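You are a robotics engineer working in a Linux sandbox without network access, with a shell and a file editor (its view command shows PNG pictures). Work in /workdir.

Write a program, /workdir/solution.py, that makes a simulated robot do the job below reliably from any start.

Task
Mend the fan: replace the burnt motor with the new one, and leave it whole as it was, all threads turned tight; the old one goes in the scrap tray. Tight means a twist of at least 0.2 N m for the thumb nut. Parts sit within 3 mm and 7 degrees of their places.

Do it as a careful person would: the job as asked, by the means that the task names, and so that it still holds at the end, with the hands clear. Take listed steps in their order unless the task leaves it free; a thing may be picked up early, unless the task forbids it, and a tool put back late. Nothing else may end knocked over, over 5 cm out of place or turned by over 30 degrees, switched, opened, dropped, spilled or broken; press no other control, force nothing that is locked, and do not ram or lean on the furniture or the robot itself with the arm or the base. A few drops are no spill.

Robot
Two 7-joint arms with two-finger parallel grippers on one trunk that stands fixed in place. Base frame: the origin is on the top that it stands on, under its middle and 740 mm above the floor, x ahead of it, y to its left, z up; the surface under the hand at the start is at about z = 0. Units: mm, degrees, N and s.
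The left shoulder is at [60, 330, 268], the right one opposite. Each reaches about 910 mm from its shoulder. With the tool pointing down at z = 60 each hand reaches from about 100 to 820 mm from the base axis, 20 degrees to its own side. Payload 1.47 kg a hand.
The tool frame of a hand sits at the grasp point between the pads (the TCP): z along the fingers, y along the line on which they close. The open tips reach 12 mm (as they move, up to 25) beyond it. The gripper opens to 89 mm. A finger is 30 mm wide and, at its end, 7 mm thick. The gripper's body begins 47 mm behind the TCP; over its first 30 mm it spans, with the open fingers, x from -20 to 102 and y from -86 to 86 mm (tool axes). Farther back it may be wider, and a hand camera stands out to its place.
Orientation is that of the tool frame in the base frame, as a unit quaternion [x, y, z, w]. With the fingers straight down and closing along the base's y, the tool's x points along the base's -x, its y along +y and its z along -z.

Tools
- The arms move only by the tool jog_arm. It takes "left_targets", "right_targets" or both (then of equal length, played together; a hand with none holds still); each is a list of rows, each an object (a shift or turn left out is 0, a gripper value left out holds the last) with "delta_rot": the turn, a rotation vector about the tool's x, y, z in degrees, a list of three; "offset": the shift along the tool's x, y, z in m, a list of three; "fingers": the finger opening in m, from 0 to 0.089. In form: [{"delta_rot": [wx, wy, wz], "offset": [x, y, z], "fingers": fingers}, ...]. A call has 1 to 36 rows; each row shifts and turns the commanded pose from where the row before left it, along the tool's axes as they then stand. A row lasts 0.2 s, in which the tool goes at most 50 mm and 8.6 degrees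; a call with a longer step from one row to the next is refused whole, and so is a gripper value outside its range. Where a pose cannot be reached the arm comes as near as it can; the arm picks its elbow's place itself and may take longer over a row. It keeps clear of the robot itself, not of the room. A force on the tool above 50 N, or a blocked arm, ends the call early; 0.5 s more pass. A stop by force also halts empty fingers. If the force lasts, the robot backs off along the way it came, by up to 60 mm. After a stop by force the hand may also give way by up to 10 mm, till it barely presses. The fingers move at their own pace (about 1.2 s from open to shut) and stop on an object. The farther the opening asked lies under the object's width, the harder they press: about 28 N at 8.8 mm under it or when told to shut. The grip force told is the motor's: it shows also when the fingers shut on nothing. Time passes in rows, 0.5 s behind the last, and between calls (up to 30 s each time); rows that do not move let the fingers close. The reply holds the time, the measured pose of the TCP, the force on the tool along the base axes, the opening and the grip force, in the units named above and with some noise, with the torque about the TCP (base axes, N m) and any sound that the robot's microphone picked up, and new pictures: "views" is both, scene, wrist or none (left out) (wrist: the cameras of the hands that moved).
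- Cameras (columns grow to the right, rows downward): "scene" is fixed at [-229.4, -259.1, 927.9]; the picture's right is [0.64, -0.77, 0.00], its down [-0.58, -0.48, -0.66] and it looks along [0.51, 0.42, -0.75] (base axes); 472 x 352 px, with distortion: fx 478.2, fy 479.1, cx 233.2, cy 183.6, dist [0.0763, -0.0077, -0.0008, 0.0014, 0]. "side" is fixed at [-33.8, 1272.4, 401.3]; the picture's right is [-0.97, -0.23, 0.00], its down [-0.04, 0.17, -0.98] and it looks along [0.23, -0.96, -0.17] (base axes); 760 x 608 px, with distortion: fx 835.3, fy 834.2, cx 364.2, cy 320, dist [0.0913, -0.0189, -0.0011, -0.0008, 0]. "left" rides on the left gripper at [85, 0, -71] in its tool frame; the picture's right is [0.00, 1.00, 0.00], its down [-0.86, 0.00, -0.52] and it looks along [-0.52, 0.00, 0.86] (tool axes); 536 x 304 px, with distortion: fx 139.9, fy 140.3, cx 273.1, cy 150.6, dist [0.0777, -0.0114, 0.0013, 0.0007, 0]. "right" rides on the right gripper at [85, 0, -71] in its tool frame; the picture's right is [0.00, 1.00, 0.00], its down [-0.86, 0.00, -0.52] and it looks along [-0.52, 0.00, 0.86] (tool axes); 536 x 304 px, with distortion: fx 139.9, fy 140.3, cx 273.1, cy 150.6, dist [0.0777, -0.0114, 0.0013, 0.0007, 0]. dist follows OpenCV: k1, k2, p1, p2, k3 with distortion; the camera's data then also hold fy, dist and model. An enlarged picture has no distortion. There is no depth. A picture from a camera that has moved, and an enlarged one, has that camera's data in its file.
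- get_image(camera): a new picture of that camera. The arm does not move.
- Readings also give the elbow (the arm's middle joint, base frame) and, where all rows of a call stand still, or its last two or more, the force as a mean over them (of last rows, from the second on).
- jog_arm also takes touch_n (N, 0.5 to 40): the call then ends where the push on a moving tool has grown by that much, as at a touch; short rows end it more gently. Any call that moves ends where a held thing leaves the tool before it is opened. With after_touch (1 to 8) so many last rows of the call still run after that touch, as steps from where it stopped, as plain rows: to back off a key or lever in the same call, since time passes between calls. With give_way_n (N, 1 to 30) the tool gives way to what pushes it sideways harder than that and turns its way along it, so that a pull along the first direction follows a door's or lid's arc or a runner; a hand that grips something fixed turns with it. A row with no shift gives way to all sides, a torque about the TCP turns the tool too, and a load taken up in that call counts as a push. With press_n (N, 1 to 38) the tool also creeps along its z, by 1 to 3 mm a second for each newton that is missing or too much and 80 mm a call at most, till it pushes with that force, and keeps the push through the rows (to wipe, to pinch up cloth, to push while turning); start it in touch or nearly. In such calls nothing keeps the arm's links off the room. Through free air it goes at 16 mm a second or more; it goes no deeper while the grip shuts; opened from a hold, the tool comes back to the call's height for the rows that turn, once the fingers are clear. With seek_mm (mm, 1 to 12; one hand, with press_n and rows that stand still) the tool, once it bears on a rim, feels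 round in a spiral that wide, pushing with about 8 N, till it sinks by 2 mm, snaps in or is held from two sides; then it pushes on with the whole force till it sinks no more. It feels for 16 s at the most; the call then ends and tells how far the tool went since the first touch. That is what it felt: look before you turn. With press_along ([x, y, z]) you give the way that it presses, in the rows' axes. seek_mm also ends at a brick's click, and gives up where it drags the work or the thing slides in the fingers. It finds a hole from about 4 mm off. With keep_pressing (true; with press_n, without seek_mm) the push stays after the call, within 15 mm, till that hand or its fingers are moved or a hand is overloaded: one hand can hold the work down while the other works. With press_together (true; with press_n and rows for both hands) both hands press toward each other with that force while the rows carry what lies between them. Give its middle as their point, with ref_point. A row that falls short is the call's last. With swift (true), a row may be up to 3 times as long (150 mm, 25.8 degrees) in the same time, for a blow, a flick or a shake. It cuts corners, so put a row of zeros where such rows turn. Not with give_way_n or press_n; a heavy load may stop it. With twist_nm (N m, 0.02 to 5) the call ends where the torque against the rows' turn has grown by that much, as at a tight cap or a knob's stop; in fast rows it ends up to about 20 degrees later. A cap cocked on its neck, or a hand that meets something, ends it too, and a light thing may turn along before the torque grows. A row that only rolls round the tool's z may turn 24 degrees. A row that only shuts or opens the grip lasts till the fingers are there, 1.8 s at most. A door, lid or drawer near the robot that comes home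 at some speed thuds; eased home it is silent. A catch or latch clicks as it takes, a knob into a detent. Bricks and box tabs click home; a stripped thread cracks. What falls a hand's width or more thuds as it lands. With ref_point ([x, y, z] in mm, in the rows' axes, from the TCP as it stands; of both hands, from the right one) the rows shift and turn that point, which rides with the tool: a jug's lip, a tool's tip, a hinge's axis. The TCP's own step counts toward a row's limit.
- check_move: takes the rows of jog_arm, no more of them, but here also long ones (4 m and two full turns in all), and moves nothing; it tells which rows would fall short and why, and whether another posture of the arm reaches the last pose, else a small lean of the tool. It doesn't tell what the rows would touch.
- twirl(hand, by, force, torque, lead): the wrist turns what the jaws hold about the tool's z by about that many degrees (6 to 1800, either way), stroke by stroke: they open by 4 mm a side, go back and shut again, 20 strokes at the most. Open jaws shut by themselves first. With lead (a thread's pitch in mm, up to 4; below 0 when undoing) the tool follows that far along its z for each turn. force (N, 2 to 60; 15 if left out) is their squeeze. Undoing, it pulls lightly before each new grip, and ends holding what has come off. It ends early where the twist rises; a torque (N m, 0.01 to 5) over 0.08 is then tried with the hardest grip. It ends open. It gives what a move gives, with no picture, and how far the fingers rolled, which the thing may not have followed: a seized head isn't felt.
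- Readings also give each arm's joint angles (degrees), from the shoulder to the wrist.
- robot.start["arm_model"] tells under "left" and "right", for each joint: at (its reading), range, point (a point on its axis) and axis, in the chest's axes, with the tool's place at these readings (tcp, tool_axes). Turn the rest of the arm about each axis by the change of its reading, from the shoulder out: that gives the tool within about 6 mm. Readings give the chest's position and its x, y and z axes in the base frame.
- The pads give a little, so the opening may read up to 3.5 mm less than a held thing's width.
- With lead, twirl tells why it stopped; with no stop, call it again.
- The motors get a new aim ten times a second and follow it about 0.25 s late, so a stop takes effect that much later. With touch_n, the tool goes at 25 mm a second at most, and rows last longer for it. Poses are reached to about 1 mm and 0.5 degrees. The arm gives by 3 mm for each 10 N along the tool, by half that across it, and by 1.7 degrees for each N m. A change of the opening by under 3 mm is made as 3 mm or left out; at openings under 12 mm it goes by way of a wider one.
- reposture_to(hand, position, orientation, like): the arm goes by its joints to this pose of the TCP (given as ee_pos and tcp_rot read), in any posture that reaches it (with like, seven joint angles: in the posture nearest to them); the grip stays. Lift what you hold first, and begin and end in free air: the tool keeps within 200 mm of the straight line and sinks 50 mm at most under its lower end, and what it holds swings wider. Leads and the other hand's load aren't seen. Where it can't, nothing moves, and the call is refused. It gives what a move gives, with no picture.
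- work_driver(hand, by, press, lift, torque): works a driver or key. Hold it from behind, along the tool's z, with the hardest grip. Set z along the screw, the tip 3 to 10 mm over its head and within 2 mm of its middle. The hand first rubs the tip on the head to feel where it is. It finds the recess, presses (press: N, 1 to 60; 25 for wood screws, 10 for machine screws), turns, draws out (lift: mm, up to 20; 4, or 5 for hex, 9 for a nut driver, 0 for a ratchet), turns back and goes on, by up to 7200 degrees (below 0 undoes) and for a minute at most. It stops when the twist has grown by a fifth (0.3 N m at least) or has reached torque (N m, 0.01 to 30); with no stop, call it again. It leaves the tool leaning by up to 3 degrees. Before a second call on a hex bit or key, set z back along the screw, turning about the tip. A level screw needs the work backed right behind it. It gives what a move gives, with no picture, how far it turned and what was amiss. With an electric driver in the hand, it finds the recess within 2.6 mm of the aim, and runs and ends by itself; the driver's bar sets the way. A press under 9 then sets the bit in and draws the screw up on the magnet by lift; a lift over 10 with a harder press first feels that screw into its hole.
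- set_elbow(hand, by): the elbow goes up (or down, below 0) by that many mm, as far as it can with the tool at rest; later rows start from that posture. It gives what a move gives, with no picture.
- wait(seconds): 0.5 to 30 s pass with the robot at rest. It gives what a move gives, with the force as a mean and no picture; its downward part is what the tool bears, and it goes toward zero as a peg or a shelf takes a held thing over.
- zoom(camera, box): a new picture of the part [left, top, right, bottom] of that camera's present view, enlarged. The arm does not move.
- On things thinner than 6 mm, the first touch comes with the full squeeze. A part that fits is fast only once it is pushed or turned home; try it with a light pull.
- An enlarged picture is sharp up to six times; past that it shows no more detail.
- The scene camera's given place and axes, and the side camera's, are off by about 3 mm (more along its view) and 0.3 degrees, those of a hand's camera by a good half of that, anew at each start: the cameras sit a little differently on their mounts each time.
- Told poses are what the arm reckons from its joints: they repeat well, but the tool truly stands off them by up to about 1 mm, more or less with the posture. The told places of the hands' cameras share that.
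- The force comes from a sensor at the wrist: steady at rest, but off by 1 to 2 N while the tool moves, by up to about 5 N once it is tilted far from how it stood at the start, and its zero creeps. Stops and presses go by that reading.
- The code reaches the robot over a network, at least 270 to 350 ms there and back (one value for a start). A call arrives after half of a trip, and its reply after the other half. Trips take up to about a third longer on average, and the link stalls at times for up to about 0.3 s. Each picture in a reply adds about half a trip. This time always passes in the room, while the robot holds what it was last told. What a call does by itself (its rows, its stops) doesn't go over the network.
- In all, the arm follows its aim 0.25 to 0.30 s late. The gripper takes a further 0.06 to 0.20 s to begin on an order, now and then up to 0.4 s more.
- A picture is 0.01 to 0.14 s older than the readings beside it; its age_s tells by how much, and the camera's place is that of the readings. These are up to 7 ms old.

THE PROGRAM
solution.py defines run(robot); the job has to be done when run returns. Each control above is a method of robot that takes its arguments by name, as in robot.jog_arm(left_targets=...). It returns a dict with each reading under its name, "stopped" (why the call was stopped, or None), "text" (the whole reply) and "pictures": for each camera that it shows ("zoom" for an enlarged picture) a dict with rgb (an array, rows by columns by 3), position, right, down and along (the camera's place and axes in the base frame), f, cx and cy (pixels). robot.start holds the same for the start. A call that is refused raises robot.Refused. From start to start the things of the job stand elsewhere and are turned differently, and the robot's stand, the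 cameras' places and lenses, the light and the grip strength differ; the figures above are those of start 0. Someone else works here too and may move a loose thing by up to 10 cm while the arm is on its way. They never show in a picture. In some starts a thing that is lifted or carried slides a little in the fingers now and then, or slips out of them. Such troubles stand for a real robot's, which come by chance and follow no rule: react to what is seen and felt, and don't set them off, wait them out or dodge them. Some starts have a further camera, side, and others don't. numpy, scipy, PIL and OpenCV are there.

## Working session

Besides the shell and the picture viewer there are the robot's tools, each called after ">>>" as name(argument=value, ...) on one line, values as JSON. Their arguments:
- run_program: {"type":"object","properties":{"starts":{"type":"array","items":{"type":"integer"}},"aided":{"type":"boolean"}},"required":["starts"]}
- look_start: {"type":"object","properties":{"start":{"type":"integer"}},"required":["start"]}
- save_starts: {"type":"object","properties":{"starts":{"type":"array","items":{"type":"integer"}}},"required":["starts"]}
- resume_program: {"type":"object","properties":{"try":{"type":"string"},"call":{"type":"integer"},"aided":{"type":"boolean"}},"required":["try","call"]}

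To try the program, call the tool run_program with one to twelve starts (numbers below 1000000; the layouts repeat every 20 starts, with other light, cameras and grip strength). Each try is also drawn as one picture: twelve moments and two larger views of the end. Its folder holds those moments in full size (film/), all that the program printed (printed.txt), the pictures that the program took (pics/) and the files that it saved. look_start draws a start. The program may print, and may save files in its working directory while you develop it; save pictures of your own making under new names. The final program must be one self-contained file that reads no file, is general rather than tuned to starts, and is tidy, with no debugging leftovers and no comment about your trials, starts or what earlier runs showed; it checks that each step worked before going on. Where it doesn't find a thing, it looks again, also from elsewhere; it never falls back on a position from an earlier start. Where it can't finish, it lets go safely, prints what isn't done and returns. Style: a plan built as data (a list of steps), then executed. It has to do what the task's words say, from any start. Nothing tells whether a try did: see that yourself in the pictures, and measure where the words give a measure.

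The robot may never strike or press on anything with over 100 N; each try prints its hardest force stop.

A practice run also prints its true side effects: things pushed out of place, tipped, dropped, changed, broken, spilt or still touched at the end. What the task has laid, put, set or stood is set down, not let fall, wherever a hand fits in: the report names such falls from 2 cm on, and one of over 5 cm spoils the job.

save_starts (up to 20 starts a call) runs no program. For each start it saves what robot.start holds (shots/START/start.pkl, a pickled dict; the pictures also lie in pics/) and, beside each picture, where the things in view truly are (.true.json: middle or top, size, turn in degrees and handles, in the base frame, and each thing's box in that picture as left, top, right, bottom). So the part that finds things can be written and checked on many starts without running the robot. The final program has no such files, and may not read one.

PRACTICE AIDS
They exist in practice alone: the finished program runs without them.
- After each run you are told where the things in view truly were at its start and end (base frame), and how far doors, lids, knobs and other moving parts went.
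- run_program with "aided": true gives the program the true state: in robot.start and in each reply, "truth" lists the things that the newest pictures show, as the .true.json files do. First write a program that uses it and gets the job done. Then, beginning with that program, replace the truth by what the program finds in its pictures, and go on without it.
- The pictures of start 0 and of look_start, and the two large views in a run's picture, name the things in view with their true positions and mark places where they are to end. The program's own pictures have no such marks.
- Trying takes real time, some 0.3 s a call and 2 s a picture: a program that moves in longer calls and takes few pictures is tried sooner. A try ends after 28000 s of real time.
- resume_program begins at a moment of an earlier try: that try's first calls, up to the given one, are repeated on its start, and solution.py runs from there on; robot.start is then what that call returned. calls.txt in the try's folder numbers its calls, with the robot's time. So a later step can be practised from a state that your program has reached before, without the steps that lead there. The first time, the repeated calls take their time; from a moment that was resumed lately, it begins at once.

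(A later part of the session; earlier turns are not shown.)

```bash
cd /workdir && cat src/a_geometry.py src/b_shapes.py
```

```text
"""Mend the fan: take it apart, swap the burnt motor for the new one and build it up again.

Everything is found with the hand cameras, by matching simple solid models of the parts to the
pictures.  Lengths are in mm, angles in degrees and forces in N; poses are in the base frame
unless said otherwise.  The job itself is the list PLAN at the end of this file.
"""
from contextlib import suppress
from dataclasses import dataclass, replace
from functools import lru_cache
from itertools import chain, islice, product
from operator import itemgetter

import cv2
import numpy as np
from scipy.ndimage import distance_transform_edt, maximum_filter1d
from scipy.spatial.transform import Rotation


# ------------------------------------------------------------------------------------ geometry

def wrap(angle, period=360.0):
    return (angle + period / 2) % period - period / 2


def unit(vectors):
    return vectors / np.maximum(np.linalg.norm(vectors, axis=-1, keepdims=True), 1e-9)


def ramp(value, low, high):
    return np.clip((value - low) / (high - low), 0, 1)


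def spin(*rotation_vector):
    return Rotation.from_rotvec(rotation_vector, degrees=True).as_matrix()


class Pose:
    """A place t and a turn R.  Multiplying chains two poses; calling one moves points."""

    def __init__(self, t=(0, 0, 0), R=np.eye(3)):
        self.t, self.R = np.array(t, float), R

    def __mul__(self, other):
        return Pose(self(other.t), self.R @ other.R)

    def __call__(self, points):
        return np.asarray(points, float) @ self.R.T + self.t

    @property
    def inverse(self):
        return Pose(-self.t @ self.R, self.R.T)

    @property
    def yaw(self):
        return np.degrees(np.arctan2(self.R[1, 0] - self.R[0, 1], self.R[0, 0] + self.R[1, 1]))

    @property
    def lean(self):
        return np.degrees(np.arccos(np.clip(self.R[2, 2], -1, 1)))

    @property
    def heading(self):
        """The way that the z axis leans to."""
        return np.degrees(np.arctan2(self.R[1, 2], self.R[0, 2]))

    def shifted(self, shift):
        return Pose(self.t + shift, self.R)

    def raised(self, height):
        return self.shifted([0, 0, height])

    def at_height(self, z):
        return self.raised(z - self.t[2])

    def turn_to(self, other):
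        """The rotation vector, in this pose's own axes, that turns it like the other."""
        return Rotation.from_matrix(self.R.T @ other.R).as_rotvec(degrees=True)

    def towards(self, other, share):
        return Pose(self.t + share * (other.t - self.t), self.R @ spin(*share * self.turn_to(other)))


def upright(x=0.0, y=0.0, z=0.0, yaw=0.0):
    return Pose([x, y, z], spin(0, 0, yaw))


def leaning(point, heading, lean):
    return Pose(point, spin(0, 0, heading) @ spin(0, lean, 0))


def hand_down(point, yaw, tilt=0.0):
    """A tool pose with the fingers down and the camera on the side that yaw points to.

    A positive tilt leans the hand away from the camera's side, so that the camera rises.
    """
    return Pose(point, spin(0, 0, yaw) @ np.diag([1.0, -1, -1]) @ spin(0, tilt, 0))


def circle(radius, z, x=0.0, y=0.0, count=24):
    angles = np.linspace(0, 2 * np.pi, count + 1)
    return np.stack([x + radius * np.cos(angles), y + radius * np.sin(angles), z + 0 * angles], 1)


def rectangle(x0, x1, y0, y1, z):
    return np.array([[x0, y0, z], [x1, y0, z], [x1, y1, z], [x0, y1, z], [x0, y0, z]], float)


def along(line, spacing):
    """Evenly spread points on a line of corners, and the line's direction at each."""
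    line = np.asarray(line, float)
    steps = np.diff(line, axis=0)
    run = np.r_[0, np.cumsum(np.linalg.norm(steps, axis=1))]
    count = int(run[-1] / spacing + 0.77)
    at = (np.arange(count) + 0.5) * run[-1] / max(count, 1)
    piece = np.searchsorted(run, at) - 1
    directions = unit(steps[piece])
    return line[piece] + directions * (at - run[piece])[:, None], directions


def dots(line, spacing):
    return along(line, spacing)[0]


def around(points, count):
    """The points repeated count times round the z axis."""
    return [upright(yaw=360 * k / count)(points) for k in range(count)]


class Shape:
    """A body made of upright cylinders (x, y, radius, z0, z1) and boxes (x0, x1, y0, y1, z0, z1).

    Further edges come as lines of corners, and thin rods as (line, radius).  Colours names
    points at which a picture should show a colour.  The body looks the same again after a
    turn by period about its z axis.
    """

    def __init__(self, cylinders=(), boxes=(), lines=(), rods=(), colours=None, period=360, spacing=3.0):
        self.cylinders = np.array(cylinders, float).reshape(-1, 5)
        self.boxes = np.array(boxes, float).reshape(-1, 3, 2)
        self.colours = {name: np.vstack(points) for name, points in (colours or {}).items()}
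        self.period = period
        lines, rods = list(lines), list(rods)
        for x, y, radius, z0, z1 in cylinders:
            lines += [circle(radius, z, x, y, 60) for z in (z0, z1)]
            rods.append(([[x, y, z0], [x, y, z1]], radius))
        for x0, x1, y0, y1, z0, z1 in boxes:
            lines += [rectangle(x0, x1, y0, y1, z) for z in (z0, z1)]
            lines += [[[x, y, z0], [x, y, z1]] for x in (x0, x1) for y in (y0, y1)]
        edges = [(line, 0) for line in lines] + [(line, side * radius) for line, radius in rods for side in (-1, 1)]
        samples = [(*along(line, spacing), offset) for line, offset in edges]
        self.points = np.vstack([points for points, _, _ in samples])
        self.tangents = np.vstack([tangents for _, tangents, _ in samples])
        self.offsets = np.hstack([np.full(len(points), offset) for points, _, offset in samples])
        self.low, self.high = self.points.min(0), self.points.max(0)
        self.middle = (self.low + self.high) / 2
        self.size = np.linalg.norm(self.points - self.middle, axis=1).max()
        self.radius = np.linalg.norm(self.points[:, :2], axis=1).max()

    def lowest(self, pose):
        return pose(self.points)[:, 2].min()

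    def outline(self, eye):
        """The edge points as they lie when seen from eye."""
        return self.points + self.offsets[:, None] * unit(np.cross(self.tangents, eye - self.points))

    def hides(self, points, eye, skin=0.25):
        """Which points cannot be seen from eye, because the body is in the way."""
        start, ray = points[:, None], (eye - points)[:, None] + 1e-7
        ends = (self.boxes + [skin, -skin] - start[..., None]) / ray[..., None]
        boxed = np.maximum(ends.min(-1).max(-1), 0) < np.minimum(ends.max(-1).min(-1), 1)
        ends = (self.cylinders[:, 3:] + [skin, -skin] - start[..., 2:]) / ray[..., 2:]
        off, flat = start[..., :2] - self.cylinders[:, :2], ray[..., :2]
        speed = (flat ** 2).sum(-1)
        nearest = -(off * flat).sum(-1) / speed
        half = np.sqrt(np.maximum(0, nearest ** 2 - ((off ** 2).sum(-1) - (self.cylinders[:, 2] - skin) ** 2) / speed))
        enter = np.maximum(np.maximum(nearest - half, ends.min(-1)), 0)
        leave = np.minimum(np.minimum(nearest + half, ends.max(-1)), 1)
        return boxed.any(1) | (enter < leave).any(1)

    def distance(self, points):
        """How far each of the points is from the body."""
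        at = points[..., None, :]
        outside = np.maximum(0, np.maximum(self.boxes[..., 0] - at, at - self.boxes[..., 1]))
        across = np.linalg.norm(at[..., :2] - self.cylinders[:, :2], axis=-1) - self.cylinders[:, 2]
        beyond = np.maximum(self.cylinders[:, 3] - at[..., 2], at[..., 2] - self.cylinders[:, 4])
        return np.minimum(np.linalg.norm(outside, axis=-1).min(-1, initial=np.inf),
                          np.hypot(np.maximum(across, 0), np.maximum(beyond, 0)).min(-1, initial=np.inf))


def gap(movers, obstacles, enough=25.0):
    """The least distance between two lists of (shape, pose), told only up to enough."""
    least = enough
    for pair in product(movers, obstacles):
        for (solid, place), (other, other_place) in (pair, pair[::-1]):
            if np.linalg.norm(place(solid.middle) - other_place(other.middle)) < solid.size + other.size + least:
                points = (place.inverse * other_place)(other.points)
                near = ((points > solid.low - least) & (points < solid.high + least)).all(1)
                least = solid.distance(points[near]).min(initial=least)
    return least


# -------------------------------------------------------------------------------------- shapes
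# Each shape has its origin under its axis.  The motor's coil lies towards x, in the fan too.

CORNERS = list(product((-70, 70), repeat=2))
STUDS = (-54, 54)
THREAD = 6          # mm, and as many turns, from where a nut takes to where it is tight
TIGHT = 0.2         # N m
BLADE = [(9.2, 1.8, 15.1), (24.5, 5.4, 15.1), (42.2, 12.2, 15.5), (50.9, 10.7, 15.5), (55.2, 1.5, 15.2),
         (54.4, -9.6, 8.1), (51.3, -19.5, 2.1), (44.2, -27.4, 1.4), (34.5, -27.3, 1.2), (18.8, -15.9, 1.0),
         (6.9, -6.4, 0.9)]

FRAME = Shape(
    cylinders=[(x, y, *part) for x, y in CORNERS for part in ((5.35, 6, 98), (3, 98, 105))]
    + [(0, y, *part) for y in STUDS for part in ((5.8, 6, 49), (3, 49, 65))] + [(0, 0, 13, 6, 12)],
    boxes=[(-83.8, 83.8, -83.8, 83.8, 0, 5.6)],
    colours={"solid": [dots(rectangle(-79, 79, -79, 79, 6), 20), circle(35, 6, count=6)],
             "mat": [dots(rectangle(-91, 91, -91, 91, 6), 23)]},
    period=90, spacing=4)
GUARD = Shape(
    cylinders=[(x, y, 7.35, 0, 12.1) for x, y in CORNERS] + [(0, 0, 15.9, 8.9, 24.6)],
    rods=[(circle(radius, 10.6, count=60), 1.3) for radius in (28, 41, 54, 67)]
    + [(spoke, 2.55) for spoke in around([[12, 12, 10.6], [64, 64, 10.6]], 4)],
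    colours={"solid": [circle(4, 12, x, y, 4) for x, y in CORNERS] + [circle(12, 24, count=8)],
             "mat": [circle(84, 12, count=4), circle(47, 12, count=4)] + around([[84, 56, 12], [56, 84, 12]], 4)},
    period=90, spacing=4)
WHEEL = Shape(
    cylinders=[(0, 0, 8.95, 0, 29.4)], lines=around(BLADE, 5),
    colours={"solid": around([[22, -5, 9], [40, 6, 9], [50, 0, 9], [47, -16, 9], [37, -19, 9]], 5),
             "mat": around([[42, 22, 9], [62, 0, 9], [59, -17, 9]], 5)},
    period=72, spacing=2.5)
NUT = Shape(
    cylinders=[(0, 0, 12.45, 6.4, 16.5), (0, 0, 6.5, 0, 6.4)], lines=[circle(3.3, z) for z in (0, 16.5)],
    colours={"solid": [circle(9, 16, count=10)], "mat": [circle(17, 16, count=10)]},
    period=1, spacing=1.5)
BRIDGE = Shape(
    boxes=[(-16.7, 16.7, -65.6, 65.6, 9.9, 12.5), (-16.7, -15.3, -59, 59, 0, 9.9), (15.3, 16.7, -59, 59, 0, 9.9)],
    lines=[circle(10.4, 12.5)] + [circle(3.65, 12.5, 0, y) for y in STUDS],
    colours={"solid": [dots(rectangle(-13, 13, -62, 62, 12), 13)], "mat": [dots(rectangle(-22, 22, -71, 71, 12), 15)]},
    period=180, spacing=2.5)
GROMMET = Shape(
    cylinders=[(0, 0, 12.3, 0, 10.2), (0, 0, 9.5, 10.2, 14.8)], lines=[circle(7.5, 14.8)],
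    colours={"dark": [circle(10, 10, count=10)], "mat": [circle(17, 10, count=10)]},
    period=1, spacing=1.5)
BURNT_MOTOR, NEW_MOTOR = (Shape(
    cylinders=[(0, 0, 7, 0, 8.8), (0, 0, 10.7, 24.8, 30.9), (0, 0, 7, 30.9, 38.4), (0, 0, 1.96, 38.4, 81.2)],
    boxes=[(-21.5, 42, -23, 23, 8.8, 24.8), (23.9, 48.5, -15.7, 15.7, 1, 35.1)],
    colours={coil: [dots(rectangle(27, 45, -12, 12, 34), 8)], "solid": [dots(rectangle(-17, 20, -19, 19, 24), 12)],
             "mat": [dots(rectangle(-28, 58, -30, 30, 24), 15)]},
    spacing=2.5) for coil in ("dark", "blue"))
TRAY = Shape(
    boxes=[(x - 1.1, x + 1.1, -69, 69, 0, 33) for x in (-63, 63)] + [(-62, 62, -73, 73, 0, 3.5)]
    + [(-58, 58, y - 1.1, y + 1.1, 0, 33) for y in (-73.5, 73.5)],
    colours={"red": [dots(rectangle(-58, 58, -68, 68, 33), 18)], "mat": [dots(rectangle(-72, 72, -82, 82, 33), 20)]},
    period=180, spacing=6)
LEAFLET = Shape(
    boxes=[(0.575 * z - 97, 97, -212, 212, z, z + 22) for z in range(0, 264, 22)],
    colours={"solid": [dots([[-91, -205, 10], [-91, 205, 10]], 25)]
             + [[[0.575 * z - 97, y, z] for y in (-203, 203)] for z in (10, 60, 60, 120, 120)],
             "mat": [dots([[-105, -205, 0], [-105, 205, 0]], 25)]
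             + [[[0.575 * z - 97, y, z] for y in (-222, 222)] for z in (10, 60, 60, 120, 120)]},
    period=180, spacing=25)     # it faces the robot, so only half of all turns need be tried
COLUMNS = Shape(cylinders=[(60, y, *part) for y in (-330, 330) for part in ((70, 0, 40), (80, 40, 330))], spacing=20)
MAST = Shape(
    cylinders=[(0, 0, 52, 0, 70)],
    boxes=[(-40, 75, -32, 32, 65, 115)]
    + [(-z / 4 - 20, 45 - z / 4, -25, 25, z, z + 100) for z in range(110, 800, 100)],
    spacing=20)


@lru_cache(maxsize=None)
def gripper(opening):
    """The fingers and the gripper's body, in the tool frame."""
    tip = np.interp(opening, [0, 24, 50, 70, 89], [24, 25, 22.8, 18.5, 12.2])
    finger = [(15.5, 7, tip - 8, tip), (15.5, 13, -18, tip - 8), (8, 24, -30, -12), (8, 52, -50, -28)]
    return Shape(boxes=[(-24, 37, -51, 51, -150, -47)]
                 + [(-half, half, *sorted((side * opening / 2, side * (opening / 2 + thick))), z0, z1)
                    for half, thick, z0, z1 in finger for side in (-1, 1)], spacing=8)


WRIST = Shape(cylinders=[(0, 0, 52, -300, -150)], boxes=[(76, 108, -14, 14, -98, -63), (37, 92, -10, 10, -150, -85)],
              spacing=15)


@dataclass
class Handling:
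    """A kind of grip on a part."""
    width: float                # of the part between the fingers
    point: tuple                # on the part, which the finger tips go to or pass by depth
    yaws: tuple = tuple(range(0, 360, 30))      # that the hand may have on the part
    tilts: tuple = (0,)
    depth: float = 0.0
    makeshift: bool = False     # only good for putting the part down somewhere better


@dataclass
class Grip:
    pose: Pose                  # of the part, in the tool frame
    width: float
    makeshift: bool
    short: float                # by how much the fingers stay short of their place, to keep off the ground

    @property
    def opening(self):
        return self.width + 12

    @property
    def fingers(self):
        return gripper(round(self.width))

    def tool(self, place):
        """The tool's pose when the part is at this place."""
        return place * self.pose.inverse


@dataclass
class Falling:
    """How a part may lie once it has fallen, and how it can be set right."""
    mark: tuple = (0, 0, 10)    # a point on it
    colour: str = None          # that shows there, and hardly anywhere else
    turns: tuple = ((0, 0, 0),)     # rotation vectors that lead from standing to the ways it may lie
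    leans: tuple = (0,)         # at which it may be put down, on the way to getting it upright


@dataclass(eq=False)
class Thing:
    name: str
    shape: Shape
    handlings: tuple = ()
    seat: Pose = None           # its place in the fan, in the frame's axes
    lead: float = 0.0           # how far above its seat it can first meet the fan
    falling: Falling = None
    place: str = "fan"          # or "table", "hand", "tray", "lost", or "astray" when it lies anyhow
    pose: Pose = None
    soft: bool = False          # it loses its shape in the grip
    tight: bool = False         # the fan has to be held down to get it off
    sweep: float = 0.0          # how far the hand rolls to either side, to work its thread
    turns: float = 0.0          # how far it is on its thread

    def grips(self):
        """The grips that can be had on the part as it lies now."""
        ground = max(0, self.shape.lowest(self.pose))
        for handling in self.handlings:
            fingers = gripper(round(handling.width))
            for yaw, tilt in product(handling.yaws, handling.tilts):
                tool = self.pose * hand_down(handling.point, yaw, tilt) * Pose([0, 0, handling.depth - fingers.high[2]])
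                if tool.lean > 134 and not (handling.makeshift and self.place == "fan"):
                    short = max(0, ground + 1.8 - fingers.lowest(tool))
                    tool = tool.raised(short)
                    grip = Grip(tool.inverse * self.pose, handling.width,
                                handling.makeshift or self.place == "astray", short)
                    if (short < handling.depth + 1 and is_off_ground(tool) and self.rests(grip)
                            and gap([(gripper(round(grip.opening)), tool)], [(self.shape, self.pose)], 1) > 0.5):
                        yield grip

    def rests(self, grip):
        """The poses at the origin in which a grip can set the part down, the most upright first."""
        rests = (Pose(R=spin(*lean * unit(grip.pose.R[1] * [1, 1, 0]))) for lean in self.falling.leans)
        rests = (rest.raised(max(0, -self.shape.lowest(rest), -grip.fingers.lowest(grip.tool(rest)))) for rest in rests)
        return [rest for rest in rests if is_off_ground(grip.tool(rest))]


def is_off_ground(tool):
    return tool.lean > 97 and WRIST.lowest(tool) > 13


def list_things():
    any_way, aslant = tuple(range(-180, 180, 10)), (0, -20, 20, -35, 35)
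    motor = (Handling(46, (14, 0, 15), yaws=(0, 180), tilts=(0, -20, 20)),
             Handling(71, (13.5, 0, 16), yaws=(-90, 90), tilts=(-20, 20)),
             Handling(46, (10, 0, 17), yaws=(0, 180), tilts=any_way, depth=8, makeshift=True),
             Handling(71, (13.5, 0, 17), yaws=(-90, 90), tilts=any_way, depth=8, makeshift=True),
             Handling(4, (0, 0, 57), tilts=any_way, depth=8, makeshift=True))
    grommet = (Handling(24.8, (0, 0, 2)),
               Handling(24.8, (0, 0, 5), yaws=tuple(range(0, 360, 15)), tilts=any_way, depth=8, makeshift=True))
    nut = Handling(24.8, (0, 0, 3), yaws=tuple(range(0, 360, 60))), replace(grommet[1], point=(0, 0, 11.5))
    bridge = (Handling(34, (0, 0, 5), yaws=(-90, 90)),
              *(Handling(34, (0, y, 5), yaws=(-90, 90), tilts=aslant, depth=3, makeshift=True) for y in (0, -45, 45)),
              *(Handling(34, (0, 46 * end, 0), yaws=(-90 * end * way,), tilts=(136 * way, 146 * way), depth=8,
                         makeshift=True) for end, way in product((-1, 1), repeat=2)))
    wheel, guard = ((Handling(width, (0, 0, z)), Handling(width, (0, 0, z + 4), tilts=(-20, 20), makeshift=True))
                    for width, z in ((18, 19.5), (32, 14)))
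    rolls = Falling((0, 0, 8), "brass", [(0, lean, 0) for lean in (0, 180, 90, 47, 22, 135, 160)], (0, 100, -100, 180))
    tips = Falling((36, 0, 18), "blue", [(lean, 0, 0) for lean in (0, 55, -55, 103, -103)]
                   + [(0, lean, 0) for lean in (-100, 90, 136)], (0, 100, -100))
    flips = Falling(turns=[(0, 0, 0), (0, 180, 0)], leans=(0, 55, -55, 65, -65))
    things = [
        Thing("frame", FRAME, place="table"), Thing("tray", TRAY, place="table"),
        Thing("leaflet", LEAFLET, place="table"),
        Thing("new motor", NEW_MOTOR, motor, upright(z=6), 10, tips, place="table"),
        Thing("burnt motor", BURNT_MOTOR, motor, upright(z=6), 10, replace(tips, colour="dark")),
        Thing("grommet", GROMMET, grommet, upright(z=38), 50, replace(rolls, colour="dark"), soft=True),
        Thing("bridge", BRIDGE, bridge, upright(z=40), 48, flips),
        *(Thing(name, NUT, nut, upright(0, y, 52), 14, rolls, sweep=88, turns=THREAD)
          for name, y in zip(("first nut", "second nut"), STUDS)),
        Thing("wheel", WHEEL, wheel, upright(z=70), 19, Falling()),
        Thing("guard", GUARD, guard, upright(z=98), 9, Falling(), tight=True)]
    return {thing.name: thing for thing in things}
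```

```bash
cd /workdir && cat src/c_vision.py
```

```text
# -------------------------------------------------------------------------------------- vision

class View:
    """A picture with its camera.  Mount corrects the camera's told place (mm) and turn (degrees),
    and cast is what the camera and the light add to the logarithms of red, green and blue."""

    def __init__(self, picture, mount=np.zeros(6), fingers=(), cast=0.0):
        self.told = Pose(picture["position"], np.array([picture[k] for k in ("right", "down", "along")], float).T)
        self.focal = np.array([picture["f"], picture.get("fy") or picture["f"]])
        self.centre = np.array([picture["cx"], picture["cy"]])
        self.distortion = picture.get("dist")
        self.rgb = np.asarray(picture["rgb"], np.float32)
        self.logs = np.log(cv2.GaussianBlur(self.rgb, (0, 0), 0.8) + 8) - np.float32(cast)
        self.fingers = list(fingers)
        self.remount(mount)
        smooth = cv2.GaussianBlur(np.sqrt(self.rgb + 6), (0, 0), 0.9)
        self.slopes = [cv2.Sobel(smooth, -1, 1, 0) / 8, cv2.Sobel(smooth, -1, 0, 1) / 8]
        self.grain = max(0.04, float(np.median(np.linalg.norm(self.slopes[0], axis=2))))

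    def remount(self, mount):
        self.camera = self.told * Pose(mount[:3], spin(*mount[3:]))
        self.eye = self.camera.t

    def project(self, points):
        local = self.camera.inverse(points)
        depth = np.maximum(local[..., 2], 1.0)
        x, y = local[..., 0] / depth, local[..., 1] / depth
        if self.distortion is not None:
            k1, k2, p1, p2 = self.distortion[:4]
            r2 = np.minimum(x * x + y * y, 5.0)
            gain = 1 + k1 * r2 + k2 * r2 * r2
            x, y = (x * gain + 2 * p1 * x * y + p2 * (r2 + 2 * x * x),
                    y * gain + 2 * p2 * x * y + p1 * (r2 + 2 * y * y))
        return np.stack([x, y], -1) * self.focal + self.centre

    def shows(self, pixels):
        return ((pixels > 2) & (pixels < np.array(self.rgb.shape[1::-1]) - 3)).all(-1)

    @staticmethod
    def sample(image, pixels, outside=0.0):
        return cv2.remap(image, pixels.astype(np.float32), None, cv2.INTER_LINEAR, borderValue=outside)

    def cast(self):
        """The colour cast of a view of the table, as it shows on the green mat."""
        pixels = self.project(np.mgrid[100:600:10, -500:500:10, 0:1].reshape(3, -1).T)
        logs = self.sample(self.logs, pixels[None])[0]
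        casts = logs - logs[:, 1:2] - [-0.22, 0, -0.11]
        return np.median(np.vstack([casts[np.abs(casts.sum(1)) < 0.21], np.zeros(3)]), axis=0)

    @lru_cache(maxsize=12)
    def colour(self, name):
        """How surely each pixel has the named colour, from 0 to 1; shadows hardly change it."""
        r, g, b = self.logs.transpose(2, 0, 1)
        mat = ramp(2 * g - r - b, 0.12, 0.22) * ramp(g - r, 0.0, 0.08)
        if name == "dark":
            return (1 - mat) * ramp(np.percentile(g, 70) - g, 0.5, 0.9).astype(np.float32)
        return {"mat": mat,
                "blue": ramp(b - r, 0.2, 0.45) * ramp(b - g, 0.06, 0.2),
                "red": ramp(r - g, 0.6, 1.0),
                "brass": ramp(np.minimum(r, g) - b, 0.2, 0.45) * ramp(g - r, -0.6, -0.4)}[name]

    def edges(self, shape, pose, others=()):
        """The visible edge points of a shape, their pixels, their normals in the picture, and
        by how many pixels each edge moves along its normal for a mm along each base axis."""
        points, tangents = pose(shape.outline(pose.inverse(self.eye))), shape.tangents @ pose.R.T
        pixels = self.project(points)
        seen = self.shows(pixels)
        for body, place in [(shape, pose), *others, *self.fingers]:
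            seen[seen] = ~body.hides(place.inverse(points[seen]), place.inverse(self.eye))
        points, pixels = points[seen], pixels[seen]
        normals = unit(self.project(points + 0.1 * tangents[seen]) - pixels)[:, ::-1] * [1, -1]
        gains = [((self.project(points + 0.1 * axis) - pixels) * normals).sum(1) * 10 for axis in np.eye(3)]
        return points, pixels, normals, np.stack(gains, 1)

    def profiles(self, pixels, normals, reach):
        """The strength, from 0 to 1, of edges with these normals, up to reach pixels to each side."""
        if not len(pixels):
            return np.zeros((0, 2 * reach + 1))
        track = pixels[:, None] + np.arange(-reach, reach + 1)[:, None] * normals[:, None]
        by_x, by_y = (self.sample(slope, track) for slope in self.slopes)
        nx, ny = normals[:, 0, None, None], normals[:, 1, None, None]
        strength = np.linalg.norm(by_x * nx + by_y * ny, axis=2) - 0.5 * np.linalg.norm(by_y * nx - by_x * ny, axis=2)
        strength = np.maximum(0, strength - self.grain)
        return strength / (strength + 0.25 + 2 * self.grain)

    def nearest_edges(self, pixels, normals, reach=4):
        """How far along its normal the likeliest edge lies from each pixel, and its weight."""
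        profiles = self.profiles(pixels, normals, reach + 1)
        before, here, after = profiles[:, :-2], profiles[:, 1:-1], profiles[:, 2:]
        offsets = np.arange(-reach, reach + 1) + (after - before) / np.maximum(4 * here - 2 * (before + after), 1e-6)
        weights = np.where((here > before) & (here >= after), here ** 2 / (1 + (offsets / (reach / 3)) ** 2) ** 2, 0)
        best = np.arange(len(pixels)), weights.argmax(1)
        return np.clip(offsets[best], -reach, reach), weights[best]

    def hits(self, shape, pose, others, changes):
        """For each of many small changes of a pose, the strength that the picture has at each visible edge."""
        points, pixels, normals, gains = self.edges(shape, pose, others)
        if not len(points):
            return np.zeros((len(changes), 0))
        shifts = changes @ leverage(points, gains, pose(shape.middle)).T
        reach = int(min(np.abs(shifts).max(), 90)) + 1
        profiles = maximum_filter1d(self.profiles(pixels, normals, reach), 1 + 2 * int(shifts.std() / 6), axis=1)
        return profiles[np.arange(len(points)), np.clip(np.rint(shifts).astype(int), -reach, reach) + reach]


def moved(pose, change, pivot):
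    """The pose shifted by change[:3] and turned about pivot by change[3:], both in base axes."""
    turn = spin(*change[3:])
    return Pose(pivot + change[:3] + turn @ (pose.t - pivot), turn @ pose.R)


def leverage(points, gains, pivot):
    """Pixels of edge movement for each mm of shift and each degree of turn about pivot."""
    return np.hstack([gains, np.radians(np.cross(points - pivot, gains))])


def matches(views, shape, pose, others, reach=4):
    """For each visible edge point in the views: its leverage, and the offset and weight of the picture's edge."""
    found = []
    for view in views:
        points, pixels, normals, gains = view.edges(shape, pose, others)
        found.append((leverage(points, gains, pose(shape.middle)), *view.nearest_edges(pixels, normals, reach)))
    return [np.concatenate(column) for column in zip(*found)]


def fit(views, shape, guess, play, others=(), axes=np.eye(3)):
    """Lay a shape on the edges in some views.  Play is how far it may shift along and turn about the
    given axes from the guess.  Returns its pose and the share of its visible edges that agree."""
    pose, pivot = guess, guess(shape.middle)
    scale = np.kron(np.eye(2), axes) * play
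    trials = np.random.default_rng(0).uniform(-1, 1, (2500, 6))
    trials[0] = state = np.zeros(6)
    for spread in (1, 0.5, 0.2):
        hits = np.hstack([view.hits(shape, pose, others, spread * trials @ scale.T) for view in views])
        if hits.shape[1] < 12:
            return guess, 0.0
        scores = hits.mean(1) * (1 - 0.04 * ((state + spread * trials) ** 2)[:, np.nonzero(play)[0]].mean(1))
        state = state + spread * trials[scores.argmax()]
        pose = moved(guess, scale @ state, pivot)
    for reach in (6, 5, 4, 4, 3, 3):
        rows, offsets, weights = matches(views, shape, pose, others, reach)
        rows = rows @ scale
        weighted = rows.T * weights * 60 / max(len(rows), 60)
        state = state + np.linalg.solve(weighted @ rows + np.eye(6), weighted @ offsets - state)
        pose = moved(guess, scale @ state, pivot)
    agreed = agreement(views, shape, pose, others)
    return pose, agreed.sum() / max(len(agreed), 20)


def agreement(views, shape, pose, others):
    """For each visible edge point of a shape, how surely the picture has an edge there, from 0 to 1."""
    return ramp(matches(views, shape, pose, others)[2], 0.02, 0.1)


def likeness(view, shape, pose):
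    """How well a picture has the colours of a shape that stands on the bare mat, from 0 to 1."""
    score = 1.0
    for name, points in shape.colours.items():
        found = view.sample(view.colour("mat" if name == "solid" else name), view.project(pose(points))[None]).mean()
        score *= 1 - found if name == "solid" else found
    return float(score)


def calibrate(views, shape, pose):
    """Work out a hand camera's mount from views of one thing that stands on the table.
    Returns the mount and the thing's pose."""
    doubt = np.array([2, 2, 2, 0.2, 0.2, 0.2, 50, 50, 0.3, 0.05, 0.05, 20])
    starts = [fit([view], shape, pose, [5, 5, 0, 0, 0, 2])[0] for view in views]
    state = np.zeros(12)
    for round_ in range(10):
        normal, pull = np.eye(12), -state
        place = moved(pose, (doubt * state)[6:], pose.t)
        for view, start in zip(views, starts):
            matched = start if round_ == 0 else place
            points, pixels, normals, gains = view.edges(shape, matched)
            offsets, weights = view.nearest_edges(pixels, normals)
            offsets = offsets + ((points - place(matched.inverse(points))) * gains).sum(1)
            by_camera = -leverage(points, gains, view.eye) @ np.kron(np.eye(2), view.camera.R)
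            rows = np.hstack([by_camera, leverage(points, gains, pose.t)]) * doubt
            weighted = rows.T * weights * 100 / max(len(points), 100)
            normal, pull = normal + weighted @ rows, pull + weighted @ offsets
        state = state + np.linalg.solve(normal, pull)
        for view in views:
            view.remount((doubt * state)[:6])
    return (doubt * state)[:6], moved(pose, (doubt * state)[6:], pose.t)


class Chart:
    """The colours that some views show, laid out on a grid over the table at any height."""

    def __init__(self, views, low, high, cell):
        self.views, self.low, self.cell, self.layers = views, np.array(low, float), cell, {}
        axes = [np.arange(a, b, cell) for a, b in zip(low, high)]
        self.grid = np.stack(np.meshgrid(*axes, indexing="ij"), -1)

    def layer(self, name, z):
        """Bare mat counts where any view shows it, behind or under a cell; 'solid' is where
        none shows it behind.  Unseen cells are 0."""
        if (name, z) not in self.layers:
            points = np.dstack([self.grid, np.full(self.grid.shape[:2], z)])
            colour = "mat" if name == "solid" else name
            found = np.max([v.sample(v.colour(colour), v.project(points), -1.0) for v in self.views], 0)
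            found = np.where(found < 0, 0, 1 - found if name == "solid" else found)
            self.layers[name, z] = np.maximum(found, self.layer(name, 0)) if name == "mat" and z else found
        return self.layers[name, z]

    def lookup(self, layer, points):
        cells = np.clip(np.rint((points[:, :2] - self.low) / self.cell).astype(int), 0, np.array(layer.shape) - 1)
        return layer[tuple(cells.T)]

    def search(self, shape, z=0.0, count=3):
        """The likeliest poses of a shape that stands upright at height z, as (score, pose)."""
        margin = int(max(np.abs(p[:, :2]).max() for p in shape.colours.values()) * 1.5 / self.cell) + 1
        rows, columns = self.grid.shape[:2]
        padded = {(name, h): np.pad(self.layer(name, z + h), margin)
                  for name, points in shape.colours.items() for h in set(points[:, 2])}
        best, best_yaw = np.zeros((2, rows, columns))
        for yaw in np.arange(-shape.period / 2, shape.period / 2, max(3.0, np.degrees(1.5 * self.cell / shape.radius))):
            score = 1.0
            for name, points in shape.colours.items():
                cells = margin + np.rint(upright(yaw=yaw)(points)[:, :2] / self.cell).astype(int)
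                score = score * sum(padded[name, h][i:i + rows, j:j + columns]
                                    for (i, j), h in zip(cells, points[:, 2])) / len(points)
            best_yaw[score > best] = yaw
            best = np.maximum(best, score)
        best, found = cv2.GaussianBlur(best, (0, 0), 1.0), []
        for _ in range(count):
            cell = np.unravel_index(best.argmax(), best.shape)
            found.append((float(best[cell]), upright(*self.grid[cell], z, best_yaw[cell])))
            best[np.linalg.norm(self.grid - self.grid[cell], axis=2) < shape.radius] = 0
        return found

    def patches(self, name, count=12):
        """The likeliest middles of small things of some colour, at any height, as (score, point)."""
        heights, scores, found = np.arange(6, 110, 6), [], []
        for z in heights:
            points = np.dstack([self.grid, np.full(self.grid.shape[:2], z)])
            layers = [view.sample(view.colour(name), view.project(points)) for view in self.views]
            layers = [np.subtract(*(cv2.GaussianBlur(layer, (0, 0), blur / self.cell) for blur in (5, 16)))
                      for layer in layers]
            scores.append(np.sort(layers, 0)[-2:].mean(0) - z / 2000)
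        best, best_height = np.max(scores, 0), heights[np.argmax(scores, 0)]
        for _ in range(count):
            cell = np.unravel_index(best.argmax(), best.shape)
            found.append((float(best[cell]), np.r_[self.grid[cell], best_height[cell]]))
            best[np.linalg.norm(self.grid - self.grid[cell], axis=2) < 18] = 0
        return found
```

```bash
cd /workdir && cat src/d_arm.py
```

```text
# ---------------------------------------------------------------------------------------- arms

class Trouble(Exception):
    """A step did not go as planned."""


class Refused(Trouble):
    """The robot would not make a move."""


class Slipped(Trouble):
    """The part has left the fingers."""


class Moved(Trouble):
    """A thing is no longer where it was seen."""


class Missing(Trouble):
    """A thing is not seen anywhere on the table."""


class Link:
    """The robot and its latest readings."""

    def __init__(self, robot):
        self.robot, self.readings = robot, dict(robot.start)

    def call(self, control, **arguments):
        try:
            reply = getattr(self.robot, control)(**arguments)
        except self.robot.Refused as refusal:
            raise Refused(str(refusal)) from refusal
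        self.readings.update(reply)
        return reply


class Arm:
    GIVE = np.array([0.15, 0.15, 0.3])      # mm for each newton, along the tool's axes
    RADII = np.array([56] * 14 + [25, 35])  # of the balls of the skeleton
    HAND = np.arange(16) > 10               # which of those make up the hand

    def __init__(self, link, side):
        start = link.robot.start
        self.link, self.side, self.outward = link, side, 1 if side == "left" else -1
        model, chest = start["arm_model"][side], Pose(start["chest position"], np.array(start["chest axes"]).T)
        self.zero, self.limits = np.array(model["at"]), np.array(model["range"])
        self.pivots, self.axes = chest(model["point"]), unit(np.array(model["axis"]) @ chest.R.T)
        self.tool = chest * Pose(model["tcp"], np.array(model["tool_axes"]).T)
        self.shoulder = self.pivots[0]
        self.lens = View(start["pictures"][side], fingers=[(gripper(round(self.opening)), self.pose)])
        self.lens_tool = self.pose
        self.mount, self.cast = np.zeros(6), self.lens.cast()
        self.aim = self.pose
        self.load = self.grip = None        # the thing held, and how
        self.station = None                 # the joints and the pose in which it waits, while it does
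        self.way_back = []                  # while it holds the fan down: the poses by which it came
        self.bumps = np.empty((0, 7))       # postures in which it has met something unforeseen

    def read(self, name):
        return np.array(self.link.readings[f"{self.side}_{name}"], float)

    @property
    def pose(self):
        return Pose(self.read("ee_pos"), Rotation.from_quat(self.read("tcp_rot")).as_matrix())

    @property
    def joints(self):
        return self.read("joint angles")

    @property
    def force(self):
        return self.read("contact_force")

    @property
    def twist(self):
        """The torque in N m with which the hand turns a thing clockwise, seen from above."""
        return self.read("ft_torque")[2]

    @property
    def opening(self):
        return float(self.read("grip_width"))

    @property
    def holds(self):
        return 0.3 * self.grip.width < self.opening < self.grip.width + 4 and self.read("gripper_force") > 3

    def bodies(self, pose):
        """The hand, with what it carries, as (shape, pose) for a pose of the tool."""
        hand = [(gripper(round(self.opening)), pose), (WRIST, pose)]
        return hand + ([(self.load.shape, pose * self.grip.pose)] if self.load else [])

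    # Kinematics: each of these works on many postures at once.

    def forward(self, joints):
        """The joints' places and axes, and the tool's place and turn."""
        R, t = np.tile(np.eye(3), (len(joints), 1, 1)), np.zeros((len(joints), 3))
        places, axes = [], []
        for pivot, axis, angles in zip(self.pivots, self.axes, (joints - self.zero).T):
            places.append(R @ pivot + t)
            axes.append(R @ axis)
            turn = Rotation.from_rotvec(axes[-1] * angles[:, None], degrees=True).as_matrix()
            R, t = turn @ R, np.einsum("nij,nj->ni", turn, t - places[-1]) + places[-1]
        return np.stack(places, 1), np.stack(axes, 1), R @ self.tool.t + t, R @ self.tool.R

    def solve(self, joints, goal, free=np.ones(7)):
        """Bring the tool to goal by the least joint movement; also tells which postures get there."""
        for _ in range(20):
            places, axes, t, R = self.forward(joints)
            error = np.hstack([goal.t - t, 250 * Rotation.from_matrix(goal.R @ R.transpose(0, 2, 1)).as_rotvec()])
            reached = np.linalg.norm(error, axis=1) < 1.5
            if reached.all():
                break
            J = np.concatenate([np.cross(axes, t[:, None] - places), 250 * axes], 2) * free[:, None]
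            step = (J @ np.linalg.solve(J.transpose(0, 2, 1) @ J + 100 * np.eye(6), error[..., None]))[..., 0]
            joints = joints + np.degrees(step / np.maximum(1, np.abs(step).max(1, keepdims=True) / 0.35))
        return joints, reached

    def postures(self, goal):
        """Postures that reach goal, with the elbow swung to either side."""
        rolls = (0,) if goal.lean > 165 else (-70, 0, 70)
        joints = np.array([[0, -20, swing, 130, roll, 60, 0.0] for roll in rolls for swing in range(-75, 76, 15)])
        _, axes, t, _ = self.forward(joints)
        bearings = [np.arctan2(p[..., 1] - self.shoulder[1], p[..., 0] - self.shoulder[0]) for p in (goal.t, t)]
        joints[:, 0] = np.degrees(bearings[0] - bearings[1]) * axes[:, 0, 2]
        _, axes, _, R = self.forward(joints)
        roll = R.transpose(0, 2, 1) @ goal.R
        joints[:, 6] = (np.degrees(np.arctan2(roll[:, 1, 0] - roll[:, 0, 1], roll[:, 0, 0] + roll[:, 1, 1]))
                        * (axes[:, 6] * R[:, :, 2]).sum(1))
        joints, reached = self.solve(joints, goal, free=np.array([1, 1, 0, 1, 1, 1, 1]))
        return wrap(joints[reached] - self.limits.mean(1)) + self.limits.mean(1)

    def slack(self, joints):
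        """By how many degrees the joints stay off their stops, and the elbow and the wrist off being straight."""
        return np.column_stack([np.minimum(joints - self.limits[:, 0], self.limits[:, 1] - joints),
                                joints[:, 3] - 35, joints[:, 5] - 8])

    def tool_poses(self, joints):
        return [Pose(t, R) for t, R in zip(*self.forward(joints)[2:])]

    def skeleton(self, joints):
        """The middles of balls that cover the arm, from the shoulder out to the fingers."""
        places, axes, t, R = self.forward(joints)
        shoulder, elbow, wrist = places[:, 1], places[:, 3], places[:, 5]
        upper, back, out = places[:, 2] - shoulder, self.outward * axes[:, 4], self.outward * axes
        return np.stack([shoulder + share * upper - bulge * out[:, 1]
                         for share, bulge in ((0, 0), (0, 78), (0.3, 60), (0.6, 10))]
                        + [elbow, elbow + 70 * out[:, 3], wrist + 255 * back + 35 * out[:, 3], wrist + 170 * back]
                        + [wrist + 85 * back + 25 * out[:, 5], wrist + 45 * out[:, 5], wrist]
                        + [t + R @ [x, 0, z] for x, z in ((0, -260), (0, -170), (0, -80), (92, -80), (0, 0))], 1)

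    # Moves

    def command(self, control, **arguments):
        """A call that moves this arm; checks afterwards that the load is still there."""
        self.station = None
        reply = self.link.call(control, **arguments)
        if reply["stopped"]:
            self.aim = self.pose
        if self.load and not self.holds:
            self.link.call("jog_arm", **{f"{self.side}_targets": [{}] * 4})     # the fingers may yet get a hold
        if self.load and not self.holds:
            thing, self.load, self.aim = self.load, None, self.pose
            thing.place, thing.pose = "lost", self.pose * self.grip.pose
            raise Slipped(f"the {thing.name} slipped out of the fingers")
        return reply

    def jog(self, rows, **options):
        return self.command("jog_arm", **{f"{self.side}_targets": rows}, **options)

    def rows(self, goal, step, turn=8.0):
        """The rows that lead to goal.  They are rounded as the robot takes them, so each one
        makes up for what the ones before it left out."""
        count = int(max(np.linalg.norm(goal.t - self.aim.t) / step, np.linalg.norm(self.aim.turn_to(goal)) / turn)) + 1
        rows, at = [], self.aim
        for k in range(count):
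            ahead = self.aim.towards(goal, (k + 1) / count)
            shift, roll = at.inverse(ahead.t).round(1), at.turn_to(ahead).round(1)
            rows.append({"offset": (shift / 1000).round(4).tolist(), "delta_rot": roll.tolist()})
            at = at * Pose(shift, spin(*roll))
        return rows, at

    def move(self, goal, step=40.0, turn=8.0, touch=None, twist=None):
        """Go in a straight line.  With touch or twist, stop at that force or torque, and tell
        whether it was felt."""
        start, (rows, self.aim) = self.aim, self.rows(goal, step, turn)
        limit = {"touch_n": touch} if touch else {"twist_nm": twist} if twist else {}
        for first in range(0, len(rows), 36):
            stopped = self.jog(rows[first:first + 36], **limit)["stopped"]
            if stopped and (not limit or any(word in stopped for word in ("blocked", "its limit", "left the tool"))):
                raise Trouble(f"the {self.side} arm was stopped: {stopped}")
            if stopped:
                whole, done = (np.r_[pose.t - start.t, start.turn_to(pose)] for pose in (goal, self.pose))
                self.aim = start.towards(goal, done @ whole / (whole @ whole))
                return True
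        return False

    def settle(self, goal):
        """Go to a pose in free air and correct what is left."""
        self.move(goal)
        for _ in range(2):
            if np.linalg.norm(self.pose.t - goal.t) < 1.3 and np.linalg.norm(self.pose.turn_to(goal)) < 0.8:
                return
            self.aim = self.pose
            self.move(goal)
        if np.linalg.norm(self.pose.t - goal.t) > 3:
            raise Trouble(f"the {self.side} hand did not get to its place")

    def can_move(self, goal):
        rows = self.rows(goal, 30)[0][:36]
        return "fall short" not in self.link.call("check_move", **{f"{self.side}_targets": rows})["text"]

    def swing(self, goal, joints):
        """Go to a pose by the joints.  If something is in the way, remember where and come back."""
        for pose, like in ((goal, joints), (self.pose, self.joints)):
            if not self.command("reposture_to", hand=self.side, position=pose.t.tolist(), like=like.tolist(),
                                orientation=Rotation.from_matrix(pose.R).as_quat().tolist())["stopped"]:
                self.aim = pose
                break
            self.bumps = np.vstack([self.bumps, self.joints])
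        if self.aim is not goal:
            raise Trouble(f"something is in the {self.side} arm's way")

    def set_fingers(self, opening):
        if abs(opening - self.opening) > 2:
            self.jog([{"fingers": opening / 1000}, {}])

    def push(self, force, rounds=5, until=None):
        """Bear on what the hand touches till the force on the tool is this one (base axes).
        Ends early, and says so, when the sound named by until is heard."""
        for _ in range(rounds):
            missing = force - self.force
            if np.linalg.norm(missing) < 1 + 0.05 * np.linalg.norm(force):
                break
            self.move(self.aim.shifted(-self.aim.R @ (0.9 * self.GIVE * (missing @ self.aim.R))), step=2.5)
            if until and until in self.link.readings["text"]:
                return True
        return False

    def seek(self):
        """Press the load down lightly and feel round for the place where it sinks in."""
        self.jog([{}, {}], press_n=8, seek_mm=4, press_along=(-self.pose.R[2]).tolist())
        self.aim = self.pose.shifted(-self.pose.R @ (self.GIVE * (self.force @ self.pose.R)))

    def look(self, points=None, margin=0.0):
        """A picture from this hand, enlarged to the points and margin mm round them."""
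        if points is None:
            picture = self.link.call("get_image", camera=self.side)["pictures"][self.side]
        else:
            points = np.vstack([points + [x, y, 0] for x, y in product((-margin, margin), repeat=2)])
            pixels = self.lens.project((self.lens_tool * self.pose.inverse)(points))
            full = np.array(self.lens.rgb.shape[1::-1])
            low, high = np.clip(pixels.min(0), 0, full), np.clip(pixels.max(0), 0, full)
            size = np.clip(high - low, full / 6, full)
            low = np.clip((low + high - size) / 2, 0, full - size)
            box = [int(edge) for edge in (*low, *(low + size))]
            picture = self.link.call("zoom", camera=self.side, box=box)["pictures"]["zoom"]
        return View(picture, self.mount, [(gripper(round(self.opening)), self.pose)], self.cast)
```

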